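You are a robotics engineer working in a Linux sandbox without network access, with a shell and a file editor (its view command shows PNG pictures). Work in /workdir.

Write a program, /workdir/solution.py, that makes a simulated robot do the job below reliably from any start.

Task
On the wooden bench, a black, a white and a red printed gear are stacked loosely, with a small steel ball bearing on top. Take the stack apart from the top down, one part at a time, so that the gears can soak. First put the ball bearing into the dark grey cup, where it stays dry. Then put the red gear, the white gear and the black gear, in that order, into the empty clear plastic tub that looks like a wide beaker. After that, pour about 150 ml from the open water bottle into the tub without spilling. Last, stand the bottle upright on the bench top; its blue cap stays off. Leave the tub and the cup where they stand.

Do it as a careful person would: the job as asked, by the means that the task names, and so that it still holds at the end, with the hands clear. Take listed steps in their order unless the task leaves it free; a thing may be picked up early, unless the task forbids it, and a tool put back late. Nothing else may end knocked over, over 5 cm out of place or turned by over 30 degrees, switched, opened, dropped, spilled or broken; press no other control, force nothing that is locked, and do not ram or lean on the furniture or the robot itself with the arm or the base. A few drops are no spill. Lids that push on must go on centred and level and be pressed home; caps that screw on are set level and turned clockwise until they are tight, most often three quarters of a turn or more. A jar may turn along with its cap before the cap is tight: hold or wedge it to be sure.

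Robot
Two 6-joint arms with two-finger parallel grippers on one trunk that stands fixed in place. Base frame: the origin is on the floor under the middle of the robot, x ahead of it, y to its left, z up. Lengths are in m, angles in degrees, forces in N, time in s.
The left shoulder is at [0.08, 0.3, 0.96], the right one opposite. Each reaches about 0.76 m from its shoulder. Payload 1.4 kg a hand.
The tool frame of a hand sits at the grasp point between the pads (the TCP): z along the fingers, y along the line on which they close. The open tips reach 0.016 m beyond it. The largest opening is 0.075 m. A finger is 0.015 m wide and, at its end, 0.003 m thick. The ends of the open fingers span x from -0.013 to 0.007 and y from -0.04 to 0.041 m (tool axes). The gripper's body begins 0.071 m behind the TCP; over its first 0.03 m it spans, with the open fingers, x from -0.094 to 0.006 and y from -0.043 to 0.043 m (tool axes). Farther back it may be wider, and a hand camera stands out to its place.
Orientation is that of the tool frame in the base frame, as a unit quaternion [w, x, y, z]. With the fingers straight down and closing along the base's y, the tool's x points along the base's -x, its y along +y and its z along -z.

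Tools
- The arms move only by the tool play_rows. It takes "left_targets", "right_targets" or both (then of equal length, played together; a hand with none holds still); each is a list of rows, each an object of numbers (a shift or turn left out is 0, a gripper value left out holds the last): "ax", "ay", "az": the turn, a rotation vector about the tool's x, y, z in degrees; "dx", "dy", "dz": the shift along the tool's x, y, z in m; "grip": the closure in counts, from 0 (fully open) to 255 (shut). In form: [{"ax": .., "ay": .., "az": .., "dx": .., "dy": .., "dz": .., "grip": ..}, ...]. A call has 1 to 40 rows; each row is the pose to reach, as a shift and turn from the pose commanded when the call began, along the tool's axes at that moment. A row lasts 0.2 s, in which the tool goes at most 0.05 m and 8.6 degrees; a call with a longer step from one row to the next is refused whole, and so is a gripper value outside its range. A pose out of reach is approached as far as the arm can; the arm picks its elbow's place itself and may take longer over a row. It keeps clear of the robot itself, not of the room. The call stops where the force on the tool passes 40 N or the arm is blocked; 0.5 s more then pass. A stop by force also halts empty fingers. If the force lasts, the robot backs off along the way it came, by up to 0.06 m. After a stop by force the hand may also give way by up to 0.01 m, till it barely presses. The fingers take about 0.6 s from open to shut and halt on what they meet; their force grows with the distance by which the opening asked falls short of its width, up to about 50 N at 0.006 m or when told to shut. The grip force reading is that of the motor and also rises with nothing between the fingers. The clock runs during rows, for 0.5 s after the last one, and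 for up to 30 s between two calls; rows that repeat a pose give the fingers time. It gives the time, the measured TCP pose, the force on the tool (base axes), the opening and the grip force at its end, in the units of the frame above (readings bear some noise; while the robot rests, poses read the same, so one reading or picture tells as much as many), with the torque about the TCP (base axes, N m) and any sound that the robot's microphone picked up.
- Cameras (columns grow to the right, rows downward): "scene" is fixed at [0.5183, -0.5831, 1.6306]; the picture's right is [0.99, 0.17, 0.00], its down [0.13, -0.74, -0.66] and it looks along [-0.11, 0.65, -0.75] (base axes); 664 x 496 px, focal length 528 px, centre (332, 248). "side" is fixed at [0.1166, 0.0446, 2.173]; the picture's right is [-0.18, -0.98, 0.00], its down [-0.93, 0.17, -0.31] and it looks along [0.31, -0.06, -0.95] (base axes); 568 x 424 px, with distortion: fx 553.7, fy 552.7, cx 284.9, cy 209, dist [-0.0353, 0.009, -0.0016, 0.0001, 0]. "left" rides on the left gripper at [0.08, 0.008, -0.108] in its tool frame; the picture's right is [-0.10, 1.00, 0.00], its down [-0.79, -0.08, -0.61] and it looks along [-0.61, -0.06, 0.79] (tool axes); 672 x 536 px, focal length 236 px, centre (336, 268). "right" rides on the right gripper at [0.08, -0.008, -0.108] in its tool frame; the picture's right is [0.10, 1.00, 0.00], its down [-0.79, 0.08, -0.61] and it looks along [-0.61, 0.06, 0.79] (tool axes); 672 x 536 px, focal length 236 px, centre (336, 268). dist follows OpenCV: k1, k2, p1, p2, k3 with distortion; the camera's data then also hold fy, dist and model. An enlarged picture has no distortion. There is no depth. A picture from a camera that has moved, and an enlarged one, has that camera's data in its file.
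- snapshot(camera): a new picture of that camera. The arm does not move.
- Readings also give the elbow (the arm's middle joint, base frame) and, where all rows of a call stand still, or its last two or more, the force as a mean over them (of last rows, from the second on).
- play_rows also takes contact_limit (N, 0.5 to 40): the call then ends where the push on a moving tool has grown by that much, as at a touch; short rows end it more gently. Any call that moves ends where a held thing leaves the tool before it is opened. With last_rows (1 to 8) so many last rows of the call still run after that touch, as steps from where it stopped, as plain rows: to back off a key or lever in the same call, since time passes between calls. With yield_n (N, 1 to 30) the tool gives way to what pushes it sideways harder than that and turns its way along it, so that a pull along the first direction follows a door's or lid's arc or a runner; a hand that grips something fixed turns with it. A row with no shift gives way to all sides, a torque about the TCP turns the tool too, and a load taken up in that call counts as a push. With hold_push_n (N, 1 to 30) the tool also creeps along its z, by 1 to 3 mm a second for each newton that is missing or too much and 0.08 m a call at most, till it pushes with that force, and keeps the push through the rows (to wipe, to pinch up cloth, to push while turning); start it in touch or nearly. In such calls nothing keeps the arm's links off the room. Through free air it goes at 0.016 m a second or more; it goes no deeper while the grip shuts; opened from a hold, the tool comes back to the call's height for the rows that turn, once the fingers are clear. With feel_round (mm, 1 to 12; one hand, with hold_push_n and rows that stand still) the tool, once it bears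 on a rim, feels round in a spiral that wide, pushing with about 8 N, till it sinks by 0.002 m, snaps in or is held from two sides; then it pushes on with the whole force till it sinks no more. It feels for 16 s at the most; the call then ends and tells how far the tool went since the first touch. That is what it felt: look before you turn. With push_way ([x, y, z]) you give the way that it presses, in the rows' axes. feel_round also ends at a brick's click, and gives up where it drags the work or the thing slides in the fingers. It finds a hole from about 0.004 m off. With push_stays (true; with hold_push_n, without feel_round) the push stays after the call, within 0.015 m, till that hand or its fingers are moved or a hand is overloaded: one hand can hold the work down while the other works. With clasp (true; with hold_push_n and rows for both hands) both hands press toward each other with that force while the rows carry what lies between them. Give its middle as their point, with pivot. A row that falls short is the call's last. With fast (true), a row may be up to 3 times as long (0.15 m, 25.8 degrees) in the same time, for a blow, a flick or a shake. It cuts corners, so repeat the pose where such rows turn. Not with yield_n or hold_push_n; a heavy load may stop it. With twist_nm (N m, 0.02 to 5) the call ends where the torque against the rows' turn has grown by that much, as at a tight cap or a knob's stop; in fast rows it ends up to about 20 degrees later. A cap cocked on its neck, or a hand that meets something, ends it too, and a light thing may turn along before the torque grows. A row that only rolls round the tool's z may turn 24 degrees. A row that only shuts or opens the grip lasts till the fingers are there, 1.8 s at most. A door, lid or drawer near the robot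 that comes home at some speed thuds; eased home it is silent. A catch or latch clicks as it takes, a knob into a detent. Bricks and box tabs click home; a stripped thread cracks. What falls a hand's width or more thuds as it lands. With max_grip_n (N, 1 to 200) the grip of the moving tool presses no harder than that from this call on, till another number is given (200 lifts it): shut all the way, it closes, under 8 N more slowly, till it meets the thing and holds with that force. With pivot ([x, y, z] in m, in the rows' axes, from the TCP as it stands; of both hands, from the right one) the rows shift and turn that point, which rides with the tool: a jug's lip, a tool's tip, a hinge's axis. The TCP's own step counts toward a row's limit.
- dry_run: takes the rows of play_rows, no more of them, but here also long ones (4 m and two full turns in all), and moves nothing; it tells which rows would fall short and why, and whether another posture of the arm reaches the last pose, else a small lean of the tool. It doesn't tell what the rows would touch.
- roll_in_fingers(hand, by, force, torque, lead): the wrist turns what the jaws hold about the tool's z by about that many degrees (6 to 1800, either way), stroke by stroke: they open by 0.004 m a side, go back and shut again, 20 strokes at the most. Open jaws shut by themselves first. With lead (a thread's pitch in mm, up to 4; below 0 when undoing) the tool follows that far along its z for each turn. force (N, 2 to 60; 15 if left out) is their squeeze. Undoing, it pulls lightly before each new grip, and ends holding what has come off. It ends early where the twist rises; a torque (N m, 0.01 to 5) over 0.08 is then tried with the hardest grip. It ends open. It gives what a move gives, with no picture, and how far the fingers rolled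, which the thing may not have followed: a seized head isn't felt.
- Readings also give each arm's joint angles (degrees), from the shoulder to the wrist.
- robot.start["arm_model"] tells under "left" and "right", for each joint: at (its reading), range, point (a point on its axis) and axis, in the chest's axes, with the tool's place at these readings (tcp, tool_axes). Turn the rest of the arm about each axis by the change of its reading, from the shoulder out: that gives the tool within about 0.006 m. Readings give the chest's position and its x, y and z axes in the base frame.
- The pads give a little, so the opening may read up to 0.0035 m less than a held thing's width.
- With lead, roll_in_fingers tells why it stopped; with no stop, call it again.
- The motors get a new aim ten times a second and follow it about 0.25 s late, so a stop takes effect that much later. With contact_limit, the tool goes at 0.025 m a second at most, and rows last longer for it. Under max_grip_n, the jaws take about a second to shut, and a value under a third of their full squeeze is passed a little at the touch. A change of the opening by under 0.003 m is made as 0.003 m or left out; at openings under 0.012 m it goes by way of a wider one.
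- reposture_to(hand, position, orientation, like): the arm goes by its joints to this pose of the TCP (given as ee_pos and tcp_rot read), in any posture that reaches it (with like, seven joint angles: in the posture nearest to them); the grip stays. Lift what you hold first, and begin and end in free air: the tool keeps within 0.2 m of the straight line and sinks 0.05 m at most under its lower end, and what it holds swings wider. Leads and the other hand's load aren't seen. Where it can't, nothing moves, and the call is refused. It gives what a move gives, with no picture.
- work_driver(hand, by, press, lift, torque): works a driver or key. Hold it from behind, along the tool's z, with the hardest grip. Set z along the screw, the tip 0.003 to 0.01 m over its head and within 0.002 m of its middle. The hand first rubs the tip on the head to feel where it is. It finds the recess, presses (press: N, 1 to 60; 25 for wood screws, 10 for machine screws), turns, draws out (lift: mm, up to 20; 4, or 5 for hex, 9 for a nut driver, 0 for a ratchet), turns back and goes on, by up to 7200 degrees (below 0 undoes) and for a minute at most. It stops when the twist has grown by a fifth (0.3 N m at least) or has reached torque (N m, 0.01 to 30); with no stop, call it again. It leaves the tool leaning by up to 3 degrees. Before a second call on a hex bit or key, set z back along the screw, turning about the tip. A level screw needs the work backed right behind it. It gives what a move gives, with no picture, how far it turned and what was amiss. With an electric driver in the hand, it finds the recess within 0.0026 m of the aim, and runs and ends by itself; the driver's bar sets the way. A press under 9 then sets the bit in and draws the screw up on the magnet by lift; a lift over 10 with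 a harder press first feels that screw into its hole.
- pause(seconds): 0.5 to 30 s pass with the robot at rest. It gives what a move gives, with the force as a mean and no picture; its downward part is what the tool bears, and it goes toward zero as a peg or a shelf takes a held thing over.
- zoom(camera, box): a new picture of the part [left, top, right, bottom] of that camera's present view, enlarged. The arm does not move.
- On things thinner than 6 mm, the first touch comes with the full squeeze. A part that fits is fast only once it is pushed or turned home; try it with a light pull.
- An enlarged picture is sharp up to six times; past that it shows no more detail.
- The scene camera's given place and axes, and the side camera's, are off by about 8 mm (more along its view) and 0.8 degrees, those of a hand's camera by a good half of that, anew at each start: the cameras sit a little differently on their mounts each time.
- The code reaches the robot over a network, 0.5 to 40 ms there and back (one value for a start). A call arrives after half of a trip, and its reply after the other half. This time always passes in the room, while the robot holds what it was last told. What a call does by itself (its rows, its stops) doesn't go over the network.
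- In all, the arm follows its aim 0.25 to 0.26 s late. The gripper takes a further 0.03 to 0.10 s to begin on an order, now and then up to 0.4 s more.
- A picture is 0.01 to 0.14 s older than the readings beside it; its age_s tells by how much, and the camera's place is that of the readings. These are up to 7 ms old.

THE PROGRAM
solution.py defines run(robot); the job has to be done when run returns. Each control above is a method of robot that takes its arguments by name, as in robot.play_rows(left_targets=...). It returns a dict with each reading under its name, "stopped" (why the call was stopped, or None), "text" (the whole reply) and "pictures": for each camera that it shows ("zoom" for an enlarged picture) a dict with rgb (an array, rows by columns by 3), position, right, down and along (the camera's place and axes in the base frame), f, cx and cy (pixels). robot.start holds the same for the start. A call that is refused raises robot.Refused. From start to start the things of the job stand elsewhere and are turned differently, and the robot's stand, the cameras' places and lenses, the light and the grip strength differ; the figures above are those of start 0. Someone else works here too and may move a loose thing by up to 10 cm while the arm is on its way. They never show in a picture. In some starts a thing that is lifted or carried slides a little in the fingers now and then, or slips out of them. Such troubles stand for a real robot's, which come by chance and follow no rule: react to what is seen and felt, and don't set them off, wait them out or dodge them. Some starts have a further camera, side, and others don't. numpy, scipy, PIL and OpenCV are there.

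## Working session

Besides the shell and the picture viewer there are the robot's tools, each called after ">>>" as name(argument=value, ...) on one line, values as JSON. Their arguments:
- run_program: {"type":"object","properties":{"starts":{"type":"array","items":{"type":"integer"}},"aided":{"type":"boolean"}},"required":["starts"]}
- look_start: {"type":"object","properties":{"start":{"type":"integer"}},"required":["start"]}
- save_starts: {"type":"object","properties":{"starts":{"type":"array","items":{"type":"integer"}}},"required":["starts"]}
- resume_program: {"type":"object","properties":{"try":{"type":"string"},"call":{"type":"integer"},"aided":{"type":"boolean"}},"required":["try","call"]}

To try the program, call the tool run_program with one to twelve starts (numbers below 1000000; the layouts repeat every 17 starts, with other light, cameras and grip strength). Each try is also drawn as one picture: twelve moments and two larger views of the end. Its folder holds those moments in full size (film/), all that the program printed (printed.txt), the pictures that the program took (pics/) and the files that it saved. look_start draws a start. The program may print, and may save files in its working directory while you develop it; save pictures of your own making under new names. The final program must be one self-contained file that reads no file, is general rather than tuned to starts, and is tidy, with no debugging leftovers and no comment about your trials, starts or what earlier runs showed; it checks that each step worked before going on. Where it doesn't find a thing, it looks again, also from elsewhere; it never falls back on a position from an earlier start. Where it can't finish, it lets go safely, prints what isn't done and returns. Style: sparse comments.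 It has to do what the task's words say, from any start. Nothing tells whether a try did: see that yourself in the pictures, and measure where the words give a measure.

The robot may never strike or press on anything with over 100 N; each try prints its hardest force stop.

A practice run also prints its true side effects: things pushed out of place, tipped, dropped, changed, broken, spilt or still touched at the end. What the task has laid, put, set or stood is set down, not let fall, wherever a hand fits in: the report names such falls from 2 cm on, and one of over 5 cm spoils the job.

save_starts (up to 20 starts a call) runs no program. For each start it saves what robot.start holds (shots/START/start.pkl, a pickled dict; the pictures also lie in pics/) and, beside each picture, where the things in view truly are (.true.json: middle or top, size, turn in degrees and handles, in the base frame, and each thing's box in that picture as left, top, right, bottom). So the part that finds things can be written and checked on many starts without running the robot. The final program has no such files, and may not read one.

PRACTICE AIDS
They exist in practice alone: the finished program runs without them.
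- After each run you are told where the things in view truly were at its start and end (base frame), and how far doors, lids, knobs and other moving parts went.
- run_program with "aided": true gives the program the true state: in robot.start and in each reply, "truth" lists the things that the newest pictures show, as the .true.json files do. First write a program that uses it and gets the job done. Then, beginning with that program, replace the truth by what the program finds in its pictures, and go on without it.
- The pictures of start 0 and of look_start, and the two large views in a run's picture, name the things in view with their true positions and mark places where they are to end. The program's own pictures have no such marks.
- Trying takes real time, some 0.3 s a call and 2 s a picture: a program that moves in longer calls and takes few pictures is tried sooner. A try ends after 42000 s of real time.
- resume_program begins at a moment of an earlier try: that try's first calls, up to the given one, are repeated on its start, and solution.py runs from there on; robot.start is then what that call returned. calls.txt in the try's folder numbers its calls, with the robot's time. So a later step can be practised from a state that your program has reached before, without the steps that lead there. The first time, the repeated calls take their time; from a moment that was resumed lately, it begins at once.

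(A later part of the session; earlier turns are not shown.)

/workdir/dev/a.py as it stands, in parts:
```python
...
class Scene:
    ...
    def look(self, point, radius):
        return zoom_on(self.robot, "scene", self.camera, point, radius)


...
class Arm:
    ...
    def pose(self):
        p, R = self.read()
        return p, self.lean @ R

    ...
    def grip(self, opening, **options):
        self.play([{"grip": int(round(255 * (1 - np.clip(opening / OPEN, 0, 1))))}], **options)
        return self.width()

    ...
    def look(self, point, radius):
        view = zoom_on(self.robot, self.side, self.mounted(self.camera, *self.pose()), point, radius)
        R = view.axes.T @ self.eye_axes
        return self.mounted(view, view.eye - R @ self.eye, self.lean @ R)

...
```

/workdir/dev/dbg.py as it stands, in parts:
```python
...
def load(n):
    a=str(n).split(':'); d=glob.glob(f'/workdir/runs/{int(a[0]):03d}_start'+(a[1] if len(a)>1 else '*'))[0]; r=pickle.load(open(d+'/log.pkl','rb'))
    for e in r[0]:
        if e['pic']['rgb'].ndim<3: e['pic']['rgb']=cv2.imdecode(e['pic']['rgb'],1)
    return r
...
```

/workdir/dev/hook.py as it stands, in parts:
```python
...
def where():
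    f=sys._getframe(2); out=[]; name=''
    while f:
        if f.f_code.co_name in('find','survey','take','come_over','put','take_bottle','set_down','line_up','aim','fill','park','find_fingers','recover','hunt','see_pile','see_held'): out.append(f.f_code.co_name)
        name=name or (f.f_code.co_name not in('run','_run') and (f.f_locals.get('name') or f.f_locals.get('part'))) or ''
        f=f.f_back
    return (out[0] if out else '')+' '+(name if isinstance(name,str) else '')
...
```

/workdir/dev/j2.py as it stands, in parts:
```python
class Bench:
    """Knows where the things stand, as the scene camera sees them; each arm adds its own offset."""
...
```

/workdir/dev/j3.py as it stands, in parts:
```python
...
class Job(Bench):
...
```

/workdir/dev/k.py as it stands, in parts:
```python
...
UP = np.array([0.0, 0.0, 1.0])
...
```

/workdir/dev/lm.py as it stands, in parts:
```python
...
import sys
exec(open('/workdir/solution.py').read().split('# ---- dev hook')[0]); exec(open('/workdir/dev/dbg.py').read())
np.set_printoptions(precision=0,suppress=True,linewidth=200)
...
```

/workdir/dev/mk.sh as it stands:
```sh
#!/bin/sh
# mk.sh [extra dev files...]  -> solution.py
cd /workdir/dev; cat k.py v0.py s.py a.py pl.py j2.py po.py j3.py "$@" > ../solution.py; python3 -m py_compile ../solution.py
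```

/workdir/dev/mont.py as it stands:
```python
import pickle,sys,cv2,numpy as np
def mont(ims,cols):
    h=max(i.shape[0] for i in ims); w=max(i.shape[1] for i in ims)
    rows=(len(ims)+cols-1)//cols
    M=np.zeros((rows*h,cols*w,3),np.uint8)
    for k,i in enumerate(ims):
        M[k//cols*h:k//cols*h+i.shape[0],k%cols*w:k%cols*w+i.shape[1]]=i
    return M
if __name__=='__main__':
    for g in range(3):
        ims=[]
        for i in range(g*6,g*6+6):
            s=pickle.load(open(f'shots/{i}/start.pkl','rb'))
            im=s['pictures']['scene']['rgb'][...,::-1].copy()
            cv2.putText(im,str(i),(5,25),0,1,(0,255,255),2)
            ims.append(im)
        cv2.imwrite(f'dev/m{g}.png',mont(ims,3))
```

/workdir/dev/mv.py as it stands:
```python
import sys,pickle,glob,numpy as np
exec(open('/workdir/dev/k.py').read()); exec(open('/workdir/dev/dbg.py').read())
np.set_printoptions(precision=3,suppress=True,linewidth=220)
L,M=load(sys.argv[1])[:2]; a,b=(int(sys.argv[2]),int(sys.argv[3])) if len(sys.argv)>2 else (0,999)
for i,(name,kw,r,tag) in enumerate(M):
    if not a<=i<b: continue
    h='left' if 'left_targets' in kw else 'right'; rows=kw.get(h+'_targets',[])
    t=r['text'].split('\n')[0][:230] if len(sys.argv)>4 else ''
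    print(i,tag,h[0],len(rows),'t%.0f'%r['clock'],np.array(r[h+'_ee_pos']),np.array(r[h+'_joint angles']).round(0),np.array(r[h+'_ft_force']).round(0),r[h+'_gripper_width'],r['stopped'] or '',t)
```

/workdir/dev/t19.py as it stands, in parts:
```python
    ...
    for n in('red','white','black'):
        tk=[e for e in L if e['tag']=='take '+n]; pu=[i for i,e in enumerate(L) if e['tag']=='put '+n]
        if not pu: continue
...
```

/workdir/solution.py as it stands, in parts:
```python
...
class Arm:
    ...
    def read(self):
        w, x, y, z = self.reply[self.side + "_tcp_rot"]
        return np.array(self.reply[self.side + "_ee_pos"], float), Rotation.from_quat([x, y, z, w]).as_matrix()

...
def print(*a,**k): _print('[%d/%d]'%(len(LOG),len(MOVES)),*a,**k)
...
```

>>> run_program(starts=[51,55,56,57,63,65], aided=true)

```text
start 51: the program ran to its end; ended at 240 s after 224 calls; force stops 0; side effects: none; picture: runs/017_start51/film.png
truly, at the start (base frame, m): ball bearing middle [0.54, -0.03, 0.907], turned -90.0 degrees; grey bead cup middle [0.502, 0.136, 0.888], turned -101.0 degrees; red printed gear middle [0.54, -0.03, 0.894], turned -90.0 degrees; clear soak tub middle [0.488, -0.242, 0.888], turned 26.0 degrees; white printed gear middle [0.54, -0.03, 0.874], turned -90.0 degrees; black printed gear middle [0.54, -0.03, 0.857], turned -90.0 degrees; distilled water bottle middle [0.635, -0.195, 0.944], turned -22.0 degrees; finishing bench top top [0.68, 0.11, 0.85], turned -90.0 degrees; lid middle [0.6, -0.38, 0.858], turned -90.0 degrees; tools drawer middle [0.623, 0.36, 0.652], slid to 0.0 (shut 0.0, open 0.38); sponge middle [0.73, 0.24, 0.866]; support scrap middle [0.695, 0.123, 0.86], turned -97.0 degrees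; kitchen scale tare button middle [0.714, 0.475, 0.869], slid to -0.0 (shut 0.0, open 0.002); yellow scrap tray middle [0.725, 0.115, 0.87], turned 0.0 degrees; support scrap middle [0.725, 0.115, 0.86], turned -88.0 degrees; support scrap middle [0.755, 0.107, 0.86], turned -79.0 degrees
truly, at the end (base frame, m): ball bearing middle [0.494, 0.133, 0.857], turned -68.0 degrees; grey bead cup middle [0.502, 0.136, 0.888], turned -101.0 degrees; red printed gear middle [0.5, -0.241, 0.864], turned -112.0 degrees; clear soak tub middle [0.483, -0.242, 0.888], turned 27.0 degrees; white printed gear middle [0.468, -0.242, 0.875], turned -115.0 degrees; black printed gear middle [0.469, -0.242, 0.896], turned -119.0 degrees; distilled water bottle middle [0.652, -0.196, 0.944], turned -22.0 degrees; finishing bench top top [0.68, 0.11, 0.85], turned -90.0 degrees; lid middle [0.6, -0.38, 0.858], turned -90.0 degrees
truly, parts that move: tools drawer slides from 0 (shut) to 380 (open) mm: 0 at the start, 0 to 0 on the way, 0 at the end; kitchen scale tare button slides from 0 (shut) to 2 (open) mm: -0 at the start, -0 to -0 on the way, -0 at the end; brass insert of the grey block slides from 0 (shut) to 6 (open) mm: 0 at the start, 0 to 0 on the way, 0 at the end; brass insert of the green block slides from 0 (shut) to 6 (open) mm: 0 at the start, 0 to 0 on the way, 0 at the end; brass insert of the white block slides from 0 (shut) to 6 (open) mm: 0 at the start, 0 to 0 on the way, 0 at the end; insert press switch turns from -35 (shut) to 35 (open) degrees: -35 at the start, -35 to -35 on the way, -35 at the end
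[74/129] aim 45 neck 0.12 [44.7 -3.9 18.3] [ 7.  -7.1  4. ] 40
[75/130] aim 54 neck 0.12 [-2.7 -7.1  5.2] [ 6.7 -5.2  3.5] 49
[76/131] aim 70 neck 0.10 [ -2.5 -12.8   9.6] [ 0.8 -0.7  0.9] 62
[82/142] cpu 18 clock 239

start 55: the program ran to its end; ended at 254 s after 221 calls; force stops 0; side effects: none; picture: runs/017_start55/film.png
truly, at the start (base frame, m): ball bearing middle [0.59, 0.02, 0.907], turned -90.0 degrees; grey bead cup middle [0.555, 0.173, 0.888], turned 23.0 degrees; red printed gear middle [0.59, 0.02, 0.894], turned -90.0 degrees; clear soak tub middle [0.566, -0.102, 0.888], turned -158.0 degrees; white printed gear middle [0.59, 0.02, 0.874], turned -90.0 degrees; black printed gear middle [0.59, 0.02, 0.857], turned -90.0 degrees; distilled water bottle middle [0.575, -0.241, 0.944], turned -128.0 degrees; finishing bench top top [0.73, 0.16, 0.85], turned -90.0 degrees; lid middle [0.65, -0.33, 0.858], turned -90.0 degrees; support scrap middle [0.745, 0.173, 0.86], turned -97.0 degrees; tools drawer middle [0.673, 0.41, 0.652], slid to 0.0 (shut 0.0, open 0.38); sponge middle [0.78, 0.29, 0.866]; grey printed cover plate middle [0.78, -0.345, 0.86], turned 0.0 degrees; sanding block middle [0.79, -0.24, 0.865], turned -5.0 degrees; yellow scrap tray middle [0.775, 0.165, 0.87], turned 0.0 degrees; support scrap middle [0.775, 0.165, 0.86], turned -88.0 degrees
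truly, at the end (base frame, m): ball bearing middle [0.547, 0.176, 0.857], turned -80.0 degrees; grey bead cup middle [0.555, 0.173, 0.888], turned 23.0 degrees; red printed gear middle [0.566, -0.108, 0.864], turned -115.0 degrees; clear soak tub middle [0.565, -0.102, 0.888], turned -159.0 degrees; white printed gear middle [0.55, -0.101, 0.882], turned -117.0 degrees; black printed gear middle [0.552, -0.103, 0.9], turned -72.0 degrees; distilled water bottle middle [0.582, -0.24, 0.944], turned -128.0 degrees; finishing bench top top [0.73, 0.16, 0.85], turned -90.0 degrees; lid middle [0.65, -0.33, 0.858], turned -90.0 degrees
truly, parts that move: tools drawer slides from 0 (shut) to 380 (open) mm: 0 at the start, 0 to 0 on the way, 0 at the end; brass insert of the white block slides from 0 (shut) to 6 (open) mm: 0 at the start, 0 to 0 on the way, 0 at the end; brass insert of the green block slides from 0 (shut) to 6 (open) mm: 0 at the start, 0 to 0 on the way, 0 at the end; brass insert of the grey block slides from 0 (shut) to 6 (open) mm: 0 at the start, 0 to 0 on the way, 0 at the end; insert press switch turns from -35 (shut) to 35 (open) degrees: -35 at the start, -35 to -35 on the way, -35 at the end; dryer dial turns from -35 (shut) to 35 (open) degrees: -35 at the start, -35 to -35 on the way, -35 at the end
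[74/127] aim 45 neck 0.31 [ 5.7  6.  -1.5] [-1.4 -0.4  0.4] 45
[75/128] aim 54 neck 0.27 [-1.   2.6  1.7] [ 0.5 -0.6  0.7] 54
[76/129] aim 70 neck 0.23 [-2.1  3.8  3.7] [ 0.7 -0.5  1.3] 70
[82/139] cpu 18 clock 254

start 56: the program ran to its end; ended at 232 s after 209 calls; force stops 0; side effects: none; picture: runs/017_start56/film.png
truly, at the start (base frame, m): ball bearing middle [0.49, -0.03, 0.907], turned -90.0 degrees; grey bead cup middle [0.46, 0.067, 0.888], turned -38.0 degrees; red printed gear middle [0.49, -0.03, 0.894], turned -90.0 degrees; clear soak tub middle [0.413, -0.16, 0.888], turned -159.0 degrees; white printed gear middle [0.49, -0.03, 0.874], turned -90.0 degrees; black printed gear middle [0.49, -0.03, 0.857], turned -90.0 degrees; distilled water bottle middle [0.57, -0.224, 0.944], turned 12.0 degrees; finishing bench top top [0.63, 0.11, 0.85], turned -90.0 degrees; lid middle [0.55, -0.38, 0.858], turned -90.0 degrees; sanding block middle [0.69, -0.29, 0.865], turned -5.0 degrees; sponge middle [0.68, 0.24, 0.866]; grey printed cover plate middle [0.68, -0.395, 0.86], turned 0.0 degrees; grey printed block middle [0.675, -0.18, 0.857], turned -90.0 degrees; tools drawer middle [0.573, 0.36, 0.652], slid to 0.0 (shut 0.0, open 0.38); support scrap middle [0.645, 0.123, 0.86], turned -97.0 degrees; kitchen scale tare button middle [0.664, 0.475, 0.869], slid to -0.0 (shut 0.0, open 0.002)
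truly, at the end (base frame, m): ball bearing middle [0.473, 0.059, 0.857], turned -170.0 degrees; grey bead cup middle [0.46, 0.067, 0.888], turned -38.0 degrees; red printed gear middle [0.417, -0.159, 0.864], turned -109.0 degrees; clear soak tub middle [0.416, -0.158, 0.888], turned -159.0 degrees; white printed gear middle [0.429, -0.15, 0.883], turned -97.0 degrees; black printed gear middle [0.418, -0.153, 0.901], turned -161.0 degrees; distilled water bottle middle [0.581, -0.224, 0.944], turned 10.0 degrees; finishing bench top top [0.63, 0.11, 0.85], turned -90.0 degrees; lid middle [0.55, -0.38, 0.858], turned -90.0 degrees; kitchen scale tare button middle [0.664, 0.475, 0.869], slid to -0.0 (shut 0.0, open 0.002); grey printed cover plate middle [0.68, -0.395, 0.86], turned 0.0 degrees; pliers middle [0.668, -0.552, 0.858], turned -82.0 degrees; sanding block middle [0.69, -0.29, 0.865], turned -5.0 degrees
truly, parts that move: tools drawer slides from 0 (shut) to 380 (open) mm: 0 at the start, 0 to 0 on the way, 0 at the end; kitchen scale tare button slides from 0 (shut) to 2 (open) mm: -0 at the start, -0 to -0 on the way, -0 at the end; brass insert of the green block slides from 0 (shut) to 6 (open) mm: 0 at the start, 0 to 0 on the way, 0 at the end; brass insert of the grey block slides from 0 (shut) to 6 (open) mm: 0 at the start, 0 to 0 on the way, 0 at the end; brass insert of the white block slides from 0 (shut) to 6 (open) mm: 0 at the start, 0 to 0 on the way, 0 at the end; insert press switch turns from -35 (shut) to 35 (open) degrees: -35 at the start, -35 to -35 on the way, -35 at the end
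[71/117] aim 45 neck 0.35 [-2.4 -6.6  4.1] [ 5.3 -4.2  3.8] 39
[72/118] aim 54 neck 0.24 [-1.2 -8.8  0.2] [ 2.6 -0.8  1. ] 54
[73/119] aim 70 neck 0.18 [-0.5  1.2  1.9] [-0.6 -0.1  0.2] 71
[79/130] cpu 18 clock 232

start 57: the program ran to its end; ended at 277 s after 242 calls; force stops 0; side effects: none; picture: runs/017_start57/film.png
truly, at the start (base frame, m): ball bearing middle [0.54, 0.07, 0.907], turned -90.0 degrees; grey bead cup middle [0.475, 0.27, 0.888], turned -101.0 degrees; red printed gear middle [0.54, 0.07, 0.894], turned -90.0 degrees; clear soak tub middle [0.52, -0.068, 0.888], turned -7.0 degrees; white printed gear middle [0.54, 0.07, 0.874], turned -90.0 degrees; black printed gear middle [0.54, 0.07, 0.857], turned -90.0 degrees; distilled water bottle middle [0.655, -0.074, 0.944], turned -163.0 degrees; finishing bench top top [0.68, 0.21, 0.85], turned -90.0 degrees; lid middle [0.6, -0.28, 0.858], turned -90.0 degrees; grey printed cover plate middle [0.73, -0.295, 0.86], turned 0.0 degrees; pliers middle [0.718, -0.452, 0.858], turned -82.0 degrees; sanding block middle [0.74, -0.19, 0.865], turned -5.0 degrees; grey printed block middle [0.725, -0.08, 0.857], turned -90.0 degrees; support scrap middle [0.695, 0.223, 0.86], turned -97.0 degrees; tools drawer middle [0.623, 0.46, 0.652], slid to 0.0 (shut 0.0, open 0.38); dryer dial middle [0.794, -0.45, 0.887], turned to -35.0 degrees (shut -35.0, open 35.0)
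truly, at the end (base frame, m): ball bearing middle [0.491, 0.262, 0.857], turned -150.0 degrees; grey bead cup middle [0.475, 0.27, 0.888], turned -101.0 degrees; red printed gear middle [0.524, -0.076, 0.864], turned -105.0 degrees; clear soak tub middle [0.52, -0.068, 0.888], turned -7.0 degrees; white printed gear middle [0.526, -0.081, 0.884], turned -131.0 degrees; black printed gear middle [0.518, -0.055, 0.897], turned -118.0 degrees; distilled water bottle middle [0.667, -0.06, 0.944], turned -158.0 degrees; finishing bench top top [0.68, 0.21, 0.85], turned -90.0 degrees
truly, parts that move: tools drawer slides from 0 (shut) to 380 (open) mm: 0 at the start, 0 to 0 on the way, 0 at the end; dryer dial turns from -35 (shut) to 35 (open) degrees: -35 at the start, -35 to -35 on the way, -35 at the end; brass insert of the white block slides from 0 (shut) to 6 (open) mm: 0 at the start, 0 to 0 on the way, 0 at the end; brass insert of the green block slides from 0 (shut) to 6 (open) mm: 0 at the start, 0 to 0 on the way, 0 at the end; insert press switch turns from -35 (shut) to 35 (open) degrees: -35 at the start, -35 to -35 on the way, -35 at the end; brass insert of the grey block slides from 0 (shut) to 6 (open) mm: 0 at the start, 0 to 0 on the way, 0 at the end; insert press handle slides from 0 (shut) to 60 (open) mm: -0 at the start, -0 to -0 on the way, -0 at the end
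[27/41] the fingers don't hold the red
[83/139] aim 45 neck 0.35 [-7.9 -4.1  5.5] [ 5.3 -1.1  1.2] 35
[84/140] aim 54 neck 0.27 [ 0.  -0.4  2.2] [ 2.6 -0.3  0.4] 49
[85/141] aim 70 neck 0.19 [ 1.7 -6.3 -0.7] [ 1.8 -0.2  0.6] 66
[91/151] cpu 20 clock 277

start 63: the program ran to its end; ended at 247 s after 216 calls; force stops 0; side effects: none; picture: runs/017_start63/film.png
truly, at the start (base frame, m): ball bearing middle [0.59, 0.07, 0.907], turned -90.0 degrees; grey bead cup middle [0.507, 0.167, 0.888], turned 96.0 degrees; red printed gear middle [0.59, 0.07, 0.894], turned -90.0 degrees; clear soak tub middle [0.499, -0.088, 0.888], turned 96.0 degrees; white printed gear middle [0.59, 0.07, 0.874], turned -90.0 degrees; black printed gear middle [0.59, 0.07, 0.857], turned -90.0 degrees; distilled water bottle middle [0.553, -0.288, 0.944], turned 23.0 degrees; finishing bench top top [0.73, 0.21, 0.85], turned -90.0 degrees; lid middle [0.65, -0.28, 0.858], turned -90.0 degrees; support scrap middle [0.745, 0.223, 0.86], turned -97.0 degrees; sponge middle [0.78, 0.34, 0.866]; yellow scrap tray middle [0.775, 0.215, 0.87], turned 0.0 degrees; support scrap middle [0.775, 0.215, 0.86], turned -88.0 degrees; tools drawer middle [0.673, 0.46, 0.652], slid to 0.0 (shut 0.0, open 0.38); support scrap middle [0.805, 0.207, 0.86], turned -79.0 degrees; white printed block middle [0.77, 0.08, 0.857], turned -90.0 degrees
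truly, at the end (base frame, m): ball bearing middle [0.498, 0.166, 0.857], turned -84.0 degrees; grey bead cup middle [0.507, 0.167, 0.888], turned 96.0 degrees; red printed gear middle [0.508, -0.092, 0.864], turned -117.0 degrees; clear soak tub middle [0.5, -0.089, 0.888], turned 96.0 degrees; white printed gear middle [0.499, -0.091, 0.884], turned -156.0 degrees; black printed gear middle [0.488, -0.085, 0.898], turned -159.0 degrees; distilled water bottle middle [0.558, -0.291, 0.944], turned 22.0 degrees; finishing bench top top [0.73, 0.21, 0.85], turned -90.0 degrees; lid middle [0.65, -0.28, 0.858], turned -90.0 degrees
truly, parts that move: tools drawer slides from 0 (shut) to 380 (open) mm: 0 at the start, 0 to 0 on the way, 0 at the end; brass insert of the white block slides from 0 (shut) to 6 (open) mm: 0 at the start, 0 to 0 on the way, 0 at the end; brass insert of the green block slides from 0 (shut) to 6 (open) mm: 0 at the start, 0 to 0 on the way, 0 at the end; brass insert of the grey block slides from 0 (shut) to 6 (open) mm: 0 at the start, 0 to 0 on the way, 0 at the end; insert press switch turns from -35 (shut) to 35 (open) degrees: -35 at the start, -35 to -35 on the way, -35 at the end; dryer dial turns from -35 (shut) to 35 (open) degrees: -35 at the start, -35 to -35 on the way, -35 at the end
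[71/124] aim 45 neck 0.31 [ 1.   1.7 -1.5] [-0.8 -1.9  1.8] 42
[72/125] aim 54 neck 0.27 [-1.4  5.2  1.6] [-0.5 -0.3  0.5] 52
[73/126] aim 70 neck 0.15 [ 0.2  1.2 -0.1] [ 0.9 -0.5  1.3] 66
[79/137] cpu 17 clock 247

start 65: the program ran to its end; ended at 242 s after 223 calls; force stops 0; side effects: none; picture: runs/017_start65/film.png
truly, at the start (base frame, m): ball bearing middle [0.59, 0.02, 0.907], turned -90.0 degrees; grey bead cup middle [0.506, 0.149, 0.888], turned -52.0 degrees; red printed gear middle [0.59, 0.02, 0.894], turned -90.0 degrees; clear soak tub middle [0.629, -0.094, 0.888], turned -122.0 degrees; white printed gear middle [0.59, 0.02, 0.874], turned -90.0 degrees; black printed gear middle [0.59, 0.02, 0.857], turned -90.0 degrees; distilled water bottle middle [0.591, -0.259, 0.944], turned -107.0 degrees; finishing bench top top [0.73, 0.16, 0.85], turned -90.0 degrees; lid middle [0.65, -0.33, 0.858], turned -90.0 degrees; support scrap middle [0.745, 0.173, 0.86], turned -97.0 degrees; tools drawer middle [0.673, 0.41, 0.652], slid to 0.0 (shut 0.0, open 0.38); sponge middle [0.78, 0.29, 0.866]; grey printed cover plate middle [0.78, -0.345, 0.86], turned 0.0 degrees; sanding block middle [0.79, -0.24, 0.865], turned -5.0 degrees; yellow scrap tray middle [0.775, 0.165, 0.87], turned 0.0 degrees; support scrap middle [0.775, 0.165, 0.86], turned -88.0 degrees
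truly, at the end (base frame, m): ball bearing middle [0.49, 0.156, 0.857], turned -85.0 degrees; grey bead cup middle [0.506, 0.149, 0.888], turned -52.0 degrees; red printed gear middle [0.642, -0.097, 0.864], turned -100.0 degrees; clear soak tub middle [0.628, -0.096, 0.888], turned -121.0 degrees; white printed gear middle [0.604, -0.083, 0.88], turned -122.0 degrees; black printed gear middle [0.637, -0.104, 0.883], turned -76.0 degrees; distilled water bottle middle [0.597, -0.257, 0.944], turned -106.0 degrees; finishing bench top top [0.73, 0.16, 0.85], turned -90.0 degrees; lid middle [0.65, -0.33, 0.858], turned -90.0 degrees
truly, parts that move: tools drawer slides from 0 (shut) to 380 (open) mm: 0 at the start, 0 to 0 on the way, 0 at the end; brass insert of the white block slides from 0 (shut) to 6 (open) mm: 0 at the start, 0 to 0 on the way, 0 at the end; brass insert of the green block slides from 0 (shut) to 6 (open) mm: 0 at the start, 0 to 0 on the way, 0 at the end; brass insert of the grey block slides from 0 (shut) to 6 (open) mm: 0 at the start, 0 to 0 on the way, 0 at the end; insert press switch turns from -35 (shut) to 35 (open) degrees: -35 at the start, -35 to -35 on the way, -35 at the end; dryer dial turns from -35 (shut) to 35 (open) degrees: -35 at the start, -35 to -35 on the way, -35 at the end
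[76/127] aim 45 neck 0.20 [ 3.3 -4.  -1.1] [ 1.5 -0.2  0.2] 43
[77/128] aim 54 neck 0.17 [-7.1 15.7  4. ] [-2.1  0.2 -0.3] 54
[78/129] aim 70 neck 0.10 [0.3 2.9 1.2] [ 1.  -0.4  1. ] 69
[84/139] cpu 18 clock 242
```

```bash
cd /workdir/dev; sed -i "s/e\['tag'\]=='put '+n\]/e['tag']=='put '+n]/" t19.py; python t19.py 17:51 17:55 17:56 17:57 17:63 17:65; python lm.py 17:51 20 66; echo; python mv.py 17:51 | grep -E "put (white|red)|park" | sed -n 6,32p | cut -c1-170
```

```text
17:51
  red grasp r h29 t27 rel r h7 t31 over [ 8.  1. 83.]4 move [ -1.   0. -44.] after [ 9.  1. 14.]0 tub [-1.  0.  0.]
  white grasp r h29 t26 rel r h7 t29 over [ 9.  1. 84.]4 move [ -3.  -1. -37.] after [ 9.  1. 14.]0 [-19.  -1.  28.]21 tub [-4.  0.  0.]
  black grasp r h29 t32 rel r h7 t34 over [-11.   0.  84.]3 move [  1.  -1. -14.] after [17.  1. 14.]0 [-15.   0.  25.]30 [-14.   0.  46.]16 tub [0. 0. 0.]
17:55
  red grasp r h36 t40 rel r h23 t43 over [13.  5. 76.]2 move [ -2.   0. -35.] after [-1. -6. 14.]0 tub [0. 0. 0.]
  white grasp r h-4 t45 rel r h-32 t47 over [-4. -3. 81.]3 move [ -1.  -1. -21.] after [-1. -6. 14.]0 [-16.   0.  32.]17 tub [-1.  0.  0.]
  black grasp r h1 t44 rel r h18 t45 over [-14.  -4.  82.]1 move [  1.   1. -12.] after [ 1. -6. 14.]0 [-15.   1.  32.]17 [-13.  -1.  50.]17 tub [0. 0. 0.]
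17:56
  red grasp r h33 t18 rel r h20 t23 over [ 2.  1. 83.]5 move [ -1.   1. -46.] after [ 3.  0. 14.]0 tub [0. 0. 0.]
  white grasp r h28 t24 rel r h21 t27 over [ 2.  1. 87.]3 move [  1.   1. -39.] after [ 4.  1. 14.]0 [16.  9. 33.]16 tub [3. 2. 0.]
  black grasp r h-262 t36 rel r h26 t37 over [ 1.  1. 83.]3 move [  3.   1. -22.] after [ 1. -1. 14.]0 [13.  8. 33.]12 [ 2.  5. 51.]8 tub [0. 0. 0.]
17:57
  red grasp r h37 t37 rel r h29 t39 over [ 9.  3. 83.]2 move [  1.  -1. -35.] after [ 4. -8. 14.]0 tub [0. 0. 0.]
  white grasp r h8 t40 rel r h-27 t42 over [ 1. -7. 87.]2 move [  2.  -2. -25.] after [ 4. -8. 14.]0 [  6. -13.  34.]0 tub [0. 0. 0.]
  black grasp l h-26 t40 rel l h-52 t42 over [ 4. -7. 83.]1 move [  0.  -0. -25.] after [ 4. -8. 14.]0 [  6. -13.  34.]0 [-2. 13. 47.]15 tub [0. 0. 0.]
17:63
  red grasp l h-14 t41 rel l h-40 t45 over [ 6. -7. 84.]3 move [  0.   1. -36.] after [ 8. -4. 14.]0 tub [0. 0. 0.]
  white grasp l h21 t45 rel l h-50 t48 over [ 5. -6. 82.]3 move [  2.   4. -23.] after [ 9. -4. 14.]0 [ 4. -4. 34.]0 tub [ 1. -1.  0.]
  black grasp l h21 t43 rel l h-50 t45 over [ 1.  1. 87.]3 move [ -1.   1. -24.] after [ 8. -3. 14.]0 [-1. -2. 34.]16 [-12.   4.  48.]20 tub [0. 0. 0.]
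17:65
  red grasp r h31 t46 rel r h18 t50 over [ 9.  1. 80.]4 move [ -0.  -0. -33.] after [10.  2. 14.]0 tub [0. 0. 0.]
  white grasp r h21 t45 rel r h23 t51 over [ 3. -2. 76.]5 move [  0.   2. -25.] after [12. -2. 14.]0 [-21.  10.  30.]90 tub [-2. -2.  0.]
  black grasp r h16 t43 rel r h18 t48 over [ 6.  2. 86.]5 move [ -3.   0. -23.] after [15. -1. 14.]0 [-23.  13.  30.]99 [10. -8. 33.]18 tub [1. 0. 0.]
| 20 s:find tub 43(12) | 21 s:find bottle 46(10) | 22 s:find red 38 | 23 r:take red 41(12) 41 45 45 | 27 r:come_over tub 44(8) 45 | 29 r:put red 42 | 30 r:see_held red 46 | 31 s:find cup 40 | 32 s:find tub 41(17) | 33 s:find bottle 46(10) | 34 s:find white 48 | 35 r:take white 53(9) 54 55 55 | 39 r:come_over tub 46(8) 43 | 41 r:see_pile white 31(13) | 42 r:come_over tub 43 43 | 44 r:see_pile white 30(12) | 45 r:put white 40 | 46 r:see_pile white 29(8) | 47 r:see_held white 37 | 48 s:find cup 40 | 49 s:find tub 35(16) | 50 s:find bottle 46(10) | 51 s:find black 50 | 52 r:take black 49(9) 51 50 49 | 56 r:come_over tub 43(10) 38 | 58 r:see_pile black 30(14) | 59 r:come_over tub 36 36 | 61 r:see_pile black 32(15) | 62 r:put black 35 | 63 r:see_pile black 30(14) | 64 r:see_held black 47 | 65 s:find cup 40 
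46 put red r 2 t72 [ 0.495 -0.242  0.95 ] [ 8. 19.  0. 92. 39. 91.  1.] [4. 2. 1.] 0.0432  
47 put red r 3 t73 [ 0.494 -0.241  0.917] [ 8. 19.  0. 99. 30. 90.  1.] [-1.  1.  2.] 0.0432  
48 put red r 2 t74 [ 0.492 -0.241  0.903] [  8.  20.   0. 101.  28.  90.   1.] [-5. -1.  0.] 0.0432  
49 put red r 1 t75 [ 0.492 -0.241  0.902] [  8.  21.   0. 100.  29.  90.   1.] [-6. -0. -2.] 0.0432  
50 put red r 1 t76 [ 0.495 -0.242  0.905] [  8.  20.   0. 100.  28.  91.   1.] [7. 0. 1.] 0.0432  
51 put red r 1 t76 [ 0.493 -0.242  0.906] [  8.  20.   0. 101.  28.  90.   1.] [ 1.  1. -1.] 0.0432  
52 park red r 1 t77 [ 0.493 -0.242  0.906] [  8.  20.   0. 101.  28.  90.   1.] [ 2.  1. -1.] 0.0492  
53 park red r 8 t79 [ 0.492 -0.243  0.986] [ 8. 18.  0. 85. 47. 90.  1.] [ 0.  1. -3.] 0.0492  
54 park red r 13 t83 [ 0.281 -0.399  1.003] [-25. -16.   0. 113.  63.  85. -14.] [ 4. -0.  3.] 0.0492  
75 put white r 2 t112 [ 0.496 -0.24   0.948] [ 8. 20.  0. 90. 40. 90.  1.] [3. 0. 2.] 0.0512  
76 put white r 3 t114 [ 0.495 -0.241  0.925] [ 8. 20.  0. 95. 35. 90.  1.] [4. 1. 2.] 0.0512  
77 put white r 2 t115 [ 0.494 -0.24   0.912] [ 8. 22.  0. 96. 34. 90.  1.] [-2. -1.  1.] 0.0512  
78 put white r 1 t115 [ 0.495 -0.241  0.912] [ 8. 22.  0. 97. 33. 90.  1.] [3. 1. 0.] 0.0512  
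79 put white r 1 t116 [ 0.493 -0.241  0.91 ] [ 8. 21.  0. 97. 33. 90.  1.] [4. 0. 0.] 0.0512  
80 put white r 1 t117 [ 0.493 -0.241  0.911] [ 8. 21.  0. 97. 33. 91.  1.] [-1. -0. -2.] 0.0512  
81 park white r 1 t118 [ 0.493 -0.241  0.912] [ 8. 21.  0. 97. 33. 90.  1.] [ 1.  1. -1.] 0.0571  
82 park white r 7 t120 [ 0.495 -0.24   0.992] [ 8. 20.  0. 81. 50. 91.  1.] [-9. -3. -4.] 0.0571  
83 park white r 14 t123 [ 0.28  -0.4    1.001] [-25. -15.   0. 113.  63.  85. -14.] [ 4. -1.  3.] 0.0571  
111 park black r 1 t162 [ 0.469 -0.243  0.934] [  8.  11.   0. 107.  28.  91.   1.] [1. 1. 0.] 0.065  
112 park black r 5 t164 [ 0.466 -0.243  0.988] [ 8.  8.  0. 98. 40. 91.  1.] [-3. -2. -4.] 0.065  
113 park black r 12 t167 [ 0.281 -0.401  1.003] [-26. -15.   0. 112.  63.  85. -15.] [3. 1. 1.] 0.065  
133 park  l 24 t220 [0.281 0.4   1.003] [-25. -15.   0. 112.  63.  85. -14.] [3. 1. 3.] 0.0271  
139 park  r 1 t232 [ 0.651 -0.195  0.964] [ 18.  35.   0.  92. -17. 124.  16.] [ 2.  1. -0.] 0.0749  
140 park  r 9 t235 [ 0.558 -0.169  0.975] [ 26.  19.   0. 114. -22. 132.  19.] [ 3.  1. -0.] 0.0749  
141 park  r 19 t239 [ 0.279 -0.401  1.003] [-26. -16.   0. 113.  63.  85. -14.] [ 2.  1. -1.] 0.0749  
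```

```bash
cd /workdir/dev; cat > relook.py <<'E'
Job.water=lambda self:None
_park=Bench.park
def dev_release(self,arm,opening):
    p=arm.pose()[0]; arm.look(p-.01*UP,.06); arm.grip(opening); arm.look(p-.01*UP,.06)
def park(self,arm):
    if arm.way_out and len(self.done)>1:
        dev_release(self,arm,arm.way_out[0]); p=arm.pose()[0]; _park(self,arm); return
    _park(self,arm)
Bench.park=park
E
sed -i "s/'see_pile','see_held')/'see_pile','see_held','dev_release')/" hook.py; ./mk.sh relook.py hook.py
```

```text
(no output)
```

>>> run_program(starts=[51,55,57], aided=true)

```text
start 51: the program ran to its end; ended at 172 s after 185 calls; force stops 0; side effects: none; picture: runs/018_start51/film.png
truly, at the start (base frame, m): ball bearing middle [0.54, -0.03, 0.907], turned -90.0 degrees; grey bead cup middle [0.502, 0.136, 0.888], turned -101.0 degrees; red printed gear middle [0.54, -0.03, 0.894], turned -90.0 degrees; clear soak tub middle [0.488, -0.242, 0.888], turned 26.0 degrees; white printed gear middle [0.54, -0.03, 0.874], turned -90.0 degrees; black printed gear middle [0.54, -0.03, 0.857], turned -90.0 degrees; distilled water bottle middle [0.635, -0.195, 0.944], turned -22.0 degrees; finishing bench top top [0.68, 0.11, 0.85], turned -90.0 degrees; lid middle [0.6, -0.38, 0.858], turned -90.0 degrees; tools drawer middle [0.623, 0.36, 0.652], slid to 0.0 (shut 0.0, open 0.38); sponge middle [0.73, 0.24, 0.866]; support scrap middle [0.695, 0.123, 0.86], turned -97.0 degrees; kitchen scale tare button middle [0.714, 0.475, 0.869], slid to -0.0 (shut 0.0, open 0.002); yellow scrap tray middle [0.725, 0.115, 0.87], turned 0.0 degrees; support scrap middle [0.725, 0.115, 0.86], turned -88.0 degrees; support scrap middle [0.755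, 0.107, 0.86], turned -79.0 degrees
truly, at the end (base frame, m): ball bearing middle [0.489, 0.139, 0.857], turned -74.0 degrees; grey bead cup middle [0.502, 0.135, 0.888], turned -101.0 degrees; red printed gear middle [0.483, -0.237, 0.864], turned -117.0 degrees; clear soak tub middle [0.493, -0.243, 0.888], turned 26.0 degrees; white printed gear middle [0.507, -0.244, 0.879], turned -113.0 degrees; black printed gear middle [0.506, -0.244, 0.898], turned -120.0 degrees; distilled water bottle middle [0.635, -0.195, 0.944], turned -22.0 degrees; finishing bench top top [0.68, 0.11, 0.85], turned -90.0 degrees; lid middle [0.6, -0.38, 0.858], turned -90.0 degrees
truly, parts that move: tools drawer slides from 0 (shut) to 380 (open) mm: 0 at the start, 0 to 0 on the way, 0 at the end; kitchen scale tare button slides from 0 (shut) to 2 (open) mm: -0 at the start, -0 to -0 on the way, -0 at the end; brass insert of the grey block slides from 0 (shut) to 6 (open) mm: 0 at the start, 0 to 0 on the way, 0 at the end; brass insert of the green block slides from 0 (shut) to 6 (open) mm: 0 at the start, 0 to 0 on the way, 0 at the end; brass insert of the white block slides from 0 (shut) to 6 (open) mm: 0 at the start, 0 to 0 on the way, 0 at the end
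[71/114] cpu 14 clock 172

start 55: the program ran to its end; ended at 169 s after 175 calls; force stops 0; side effects: none; picture: runs/018_start55/film.png
truly, at the start (base frame, m): ball bearing middle [0.59, 0.02, 0.907], turned -90.0 degrees; grey bead cup middle [0.555, 0.173, 0.888], turned 23.0 degrees; red printed gear middle [0.59, 0.02, 0.894], turned -90.0 degrees; clear soak tub middle [0.566, -0.102, 0.888], turned -158.0 degrees; white printed gear middle [0.59, 0.02, 0.874], turned -90.0 degrees; black printed gear middle [0.59, 0.02, 0.857], turned -90.0 degrees; distilled water bottle middle [0.575, -0.241, 0.944], turned -128.0 degrees; finishing bench top top [0.73, 0.16, 0.85], turned -90.0 degrees; lid middle [0.65, -0.33, 0.858], turned -90.0 degrees; support scrap middle [0.745, 0.173, 0.86], turned -97.0 degrees; tools drawer middle [0.673, 0.41, 0.652], slid to 0.0 (shut 0.0, open 0.38); sponge middle [0.78, 0.29, 0.866]; grey printed cover plate middle [0.78, -0.345, 0.86], turned 0.0 degrees; sanding block middle [0.79, -0.24, 0.865], turned -5.0 degrees; yellow scrap tray middle [0.775, 0.165, 0.87], turned 0.0 degrees; support scrap middle [0.775, 0.165, 0.86], turned -88.0 degrees
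truly, at the end (base frame, m): ball bearing middle [0.551, 0.181, 0.857], turned -72.0 degrees; grey bead cup middle [0.555, 0.173, 0.888], turned 23.0 degrees; red printed gear middle [0.579, -0.099, 0.864], turned -112.0 degrees; clear soak tub middle [0.565, -0.102, 0.888], turned -158.0 degrees; white printed gear middle [0.577, -0.103, 0.885], turned -63.0 degrees; black printed gear middle [0.553, -0.108, 0.896], turned -73.0 degrees; distilled water bottle middle [0.575, -0.241, 0.944], turned -128.0 degrees; finishing bench top top [0.73, 0.16, 0.85], turned -90.0 degrees; lid middle [0.65, -0.33, 0.858], turned -90.0 degrees
truly, parts that move: tools drawer slides from 0 (shut) to 380 (open) mm: 0 at the start, 0 to 0 on the way, 0 at the end; brass insert of the white block slides from 0 (shut) to 6 (open) mm: 0 at the start, 0 to 0 on the way, 0 at the end; brass insert of the green block slides from 0 (shut) to 6 (open) mm: 0 at the start, 0 to 0 on the way, 0 at the end; brass insert of the grey block slides from 0 (shut) to 6 (open) mm: 0 at the start, 0 to 0 on the way, 0 at the end; insert press switch turns from -35 (shut) to 35 (open) degrees: -35 at the start, -35 to -35 on the way, -35 at the end
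[68/107] cpu 13 clock 168

start 57: the program ran to its end; ended at 193 s after 187 calls; force stops 0; side effects: none; picture: runs/018_start57/film.png
truly, at the start (base frame, m): ball bearing middle [0.54, 0.07, 0.907], turned -90.0 degrees; grey bead cup middle [0.475, 0.27, 0.888], turned -101.0 degrees; red printed gear middle [0.54, 0.07, 0.894], turned -90.0 degrees; clear soak tub middle [0.52, -0.068, 0.888], turned -7.0 degrees; white printed gear middle [0.54, 0.07, 0.874], turned -90.0 degrees; black printed gear middle [0.54, 0.07, 0.857], turned -90.0 degrees; distilled water bottle middle [0.655, -0.074, 0.944], turned -163.0 degrees; finishing bench top top [0.68, 0.21, 0.85], turned -90.0 degrees; lid middle [0.6, -0.28, 0.858], turned -90.0 degrees; grey printed cover plate middle [0.73, -0.295, 0.86], turned 0.0 degrees; pliers middle [0.718, -0.452, 0.858], turned -82.0 degrees; sanding block middle [0.74, -0.19, 0.865], turned -5.0 degrees; grey printed block middle [0.725, -0.08, 0.857], turned -90.0 degrees; support scrap middle [0.695, 0.223, 0.86], turned -97.0 degrees; tools drawer middle [0.623, 0.46, 0.652], slid to 0.0 (shut 0.0, open 0.38); dryer dial middle [0.794, -0.45, 0.887], turned to -35.0 degrees (shut -35.0, open 35.0)
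truly, at the end (base frame, m): ball bearing middle [0.475, 0.271, 0.857], turned -70.0 degrees; grey bead cup middle [0.475, 0.27, 0.888], turned -101.0 degrees; red printed gear middle [0.515, -0.075, 0.864], turned -100.0 degrees; clear soak tub middle [0.52, -0.067, 0.888], turned -7.0 degrees; white printed gear middle [0.516, -0.079, 0.884], turned -65.0 degrees; black printed gear middle [0.517, -0.055, 0.897], turned -19.0 degrees; distilled water bottle middle [0.655, -0.074, 0.944], turned -163.0 degrees; finishing bench top top [0.68, 0.21, 0.85], turned -90.0 degrees
truly, parts that move: tools drawer slides from 0 (shut) to 380 (open) mm: 0 at the start, 0 to 0 on the way, 0 at the end; dryer dial turns from -35 (shut) to 35 (open) degrees: -35 at the start, -35 to -35 on the way, -35 at the end; brass insert of the white block slides from 0 (shut) to 6 (open) mm: 0 at the start, 0 to 0 on the way, 0 at the end; brass insert of the green block slides from 0 (shut) to 6 (open) mm: 0 at the start, 0 to 0 on the way, 0 at the end; insert press switch turns from -35 (shut) to 35 (open) degrees: -35 at the start, -35 to -35 on the way, -35 at the end
[74/113] cpu 15 clock 192
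```

```bash
cd /workdir/dev; cat > t23.py <<'E'
import sys
exec(open('/workdir/solution.py').read().split('# ---- dev hook')[0].split('Job.water=')[0]); exec(open('/workdir/dev/dbg.py').read())
np.set_printoptions(precision=0,suppress=True,linewidth=200)
N={'red':'red printed gear','white':'white printed gear','black':'black printed gear','tub':'clear soak tub'}
ims=[]
for run in sys.argv[1:]:
    L,M=load(run)[:2]; print(run)
    idx=[i for i,e in enumerate(L) if e['tag'].startswith('dev_release')][::2]
    for n,i in zip(('red','white','black'),idx):
        k=[j for j in range(i,len(L)) if L[j]['tag']=='find tub'][0]; c=np.r_[L[i-1]['T'][N['tub']]['centre'][:2],.85]
        f=lambda T,n:f"{(np.array(T[N[n]]['centre'])-c)[:2+(n!='tub')]*1000}{T[N[n]].get('tilt','') if n!='tub' else ''}"
        b={'red':'tub','white':'red','black':'white'}[n]
        print(' ',i,n,*[f(L[j]['T'],n) for j in(i,i+1,k)],'|',b,*[f(L[j]['T'],b) for j in(i,i+1,k)],'| tub',*[f(L[j]['T'],'tub') for j in(i,i+1,k)],'w',L[i]['read'][L[i]['cam']+'_gripper_width'])
E
python t23.py 18:51 18:55 18:57; sed -i "s/split('# ---- dev hook')\[0\])/split('# ---- dev hook')[0].split('Job.water=')[0])/" lm.py
```

```text
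18:51
  31 red [ 8.  1. 42.]5 [-2.  4. 14.]0 [-2.  4. 14.]0 | tub [0. 0.] [0. 0.] [0. 0.] | tub [0. 0.] [0. 0.] [0. 0.] w 0.0429
  47 white [-1.  2. 53.]6 [19. -2. 30.]17 [19. -2. 30.]17 | red [-2.  4. 14.]0 [-3.  4. 14.]0 [-3.  4. 14.]0 | tub [0. 0.] [ 4. -1.] [ 4. -1.] w 0.0512
  66 black [ 9.  1. 65.]3 [14. -1. 48.]22 [14. -1. 48.]22 | white [15. -1. 30.]17 [15. -1. 29.]22 [15. -1. 29.]22 | tub [0. 0.] [1. 0.] [1. 0.] w 0.0591
18:55
  31 red [14.  3. 44.]4 [13.  3. 14.]0 [13.  3. 14.]0 | tub [0. 0.] [0. 0.] [0. 0.] | tub [0. 0.] [0. 0.] [0. 0.] w 0.0417
  47 white [ 7.  0. 61.]2 [12.  0. 34.]0 [12.  0. 34.]0 | red [13.  3. 14.]0 [14.  3. 14.]0 [14.  3. 14.]0 | tub [0. 0.] [0. 0.] [0. 0.] w 0.051
  63 black [ 7.  0. 63.]1 [-13.  -6.  46.]22 [-13.  -6.  46.]22 | white [12.  0. 34.]0 [11. -1. 35.]8 [11. -1. 35.]8 | tub [0. 0.] [-1.  0.] [-1.  0.] w 0.0591
18:57
  31 red [11.  5. 50.]3 [-5. -7. 14.]0 [-5. -7. 14.]0 | tub [0. 0.] [0. 0.] [0. 0.] | tub [0. 0.] [0. 0.] [0. 0.] w 0.0427
  50 white [ -4. -10.  68.]1 [ -4. -11.  34.]0 [ -4. -11.  34.]0 | red [-5. -7. 14.]0 [-5. -7. 14.]0 [-5. -7. 14.]0 | tub [0. 0.] [0. 0.] [0. 0.] w 0.0504
  69 black [-5. -8. 76.]2 [-3. 13. 47.]15 [-3. 13. 47.]15 | white [ -4. -11.  34.]0 [ -4. -11.  34.]0 [ -4. -11.  34.]0 | tub [0. 0.] [0. 1.] [0. 1.] w 0.0584
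```

```bash
cd /workdir/dev; python lm.py 18:51 4 0.55 31 32 47 48; cp a.png m0.png; python lm.py 18:57 4 0.55 31 32 69 70; cp a.png m1.png; python lm.py 18:55 4 0.55 31 32 63 64; python -c "
import cv2,numpy as np
cv2.imwrite('a.png',np.vstack([cv2.imread(f) for f in('m0.png','m1.png','a.png')]))"
```

```text
(no output)
```

View /workdir/dev/a.png

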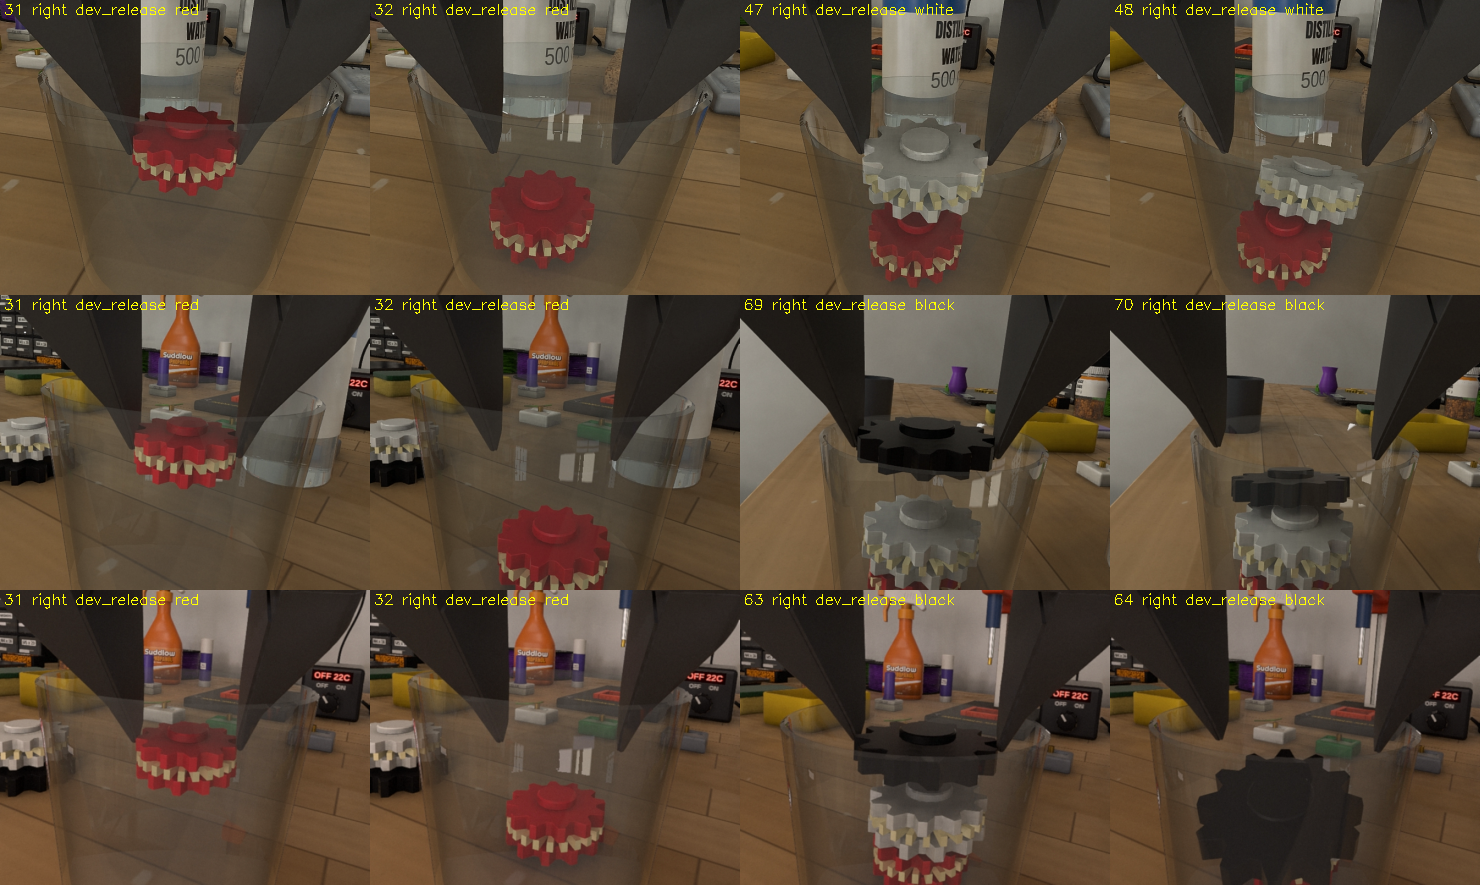

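```bash
cd /workdir/dev; python mv.py 17:57 34 48 x | cut -c1-260; python lm.py 17:57 22 40; python lm.py 17:57 4 0.55 25 26 30 34
```

```text
34 take red r 1 t58 [0.535 0.068 0.922] [38. 56.  0. 40. 46. 90.  0.] [-9. -8. -3.] 0.068  clock: 58.0
35 take red r 1 t59 [0.535 0.069 0.92 ] [38. 56.  0. 41. 46. 90.  0.] [ 1.  0. -2.] 0.068  clock: 58.7
36 take red r 1 t60 [0.538 0.069 0.916] [38. 57.  0. 41. 45. 90.  0.] [-13.  -9.  -1.] 0.068  clock: 59.6
37 take red r 1 t60 [0.536 0.069 0.908] [38. 57.  0. 41. 45. 90.  0.] [2. 1. 0.] 0.068  clock: 60.3
38 take red r 1 t61 [0.535 0.068 0.905] [38. 57.  0. 42. 45. 89.  0.] [7. 7. 0.] 0.068  clock: 61.0
39 take red r 1 t62 [0.537 0.067 0.911] [37. 57.  0. 41. 45. 90.  0.] [-5. -4. -4.] 0.068  clock: 61.9
40 take red r 1 t65 [0.539 0.066 0.918] [37. 56.  0. 41. 45. 90.  0.] [5. 3. 0.] 0.0292  clock: 65.3
41 park  r 1 t67 [0.539 0.067 0.918] [37. 56.  0. 41. 45. 90.  0.] [-2. -2. -0.] 0.0682  clock: 66.7
42 park  r 6 t68 [0.527 0.057 0.97 ] [37. 56.  0. 30. 57. 90.  0.] [-8. -6. -3.] 0.0682  clock: 68.4
43 park  r 27 t75 [ 0.282 -0.398  1.005] [-25. -15.   0. 112.  64.  85. -14.] [ 2. -1.  1.] 0.0682  clock: 74.7
44 take red r 1 t77 [ 0.282 -0.398  1.005] [-25. -15.   0. 112.  64.  85. -14.] [ 1. -1.  2.] 0.0682  clock: 76.6
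45 take red r 26 t83 [0.534 0.05  0.972] [36. 51.  0. 39. 50. 90. -1.] [-4. -4. -1.] 0.0682  clock: 82.7
46 take red r 3 t84 [0.535 0.063 0.949] [37. 54.  0. 39. 48. 90.  1.] [-5. -4. -1.] 0.0682  clock: 84.0
47 take red r 1 t85 [0.534 0.062 0.94 ] [37. 55.  0. 38. 49. 90.  0.] [-11.  -8.  -4.] 0.0682  clock: 84.8
| 22 s:find red 42(11) | 23 r:take red 48(8) 50 49 47 | 27 s:find cup 40(19) | 28 s:find tub 43(20) | 29 s:find bottle 46(17) | 30 s:find red 40(15) | 31 s:survey white 32 33 | 33 s:survey black 39(13) 40(12) | 35 r:take red 45 49 48 46 | 39 r:come_over tub 41 
```

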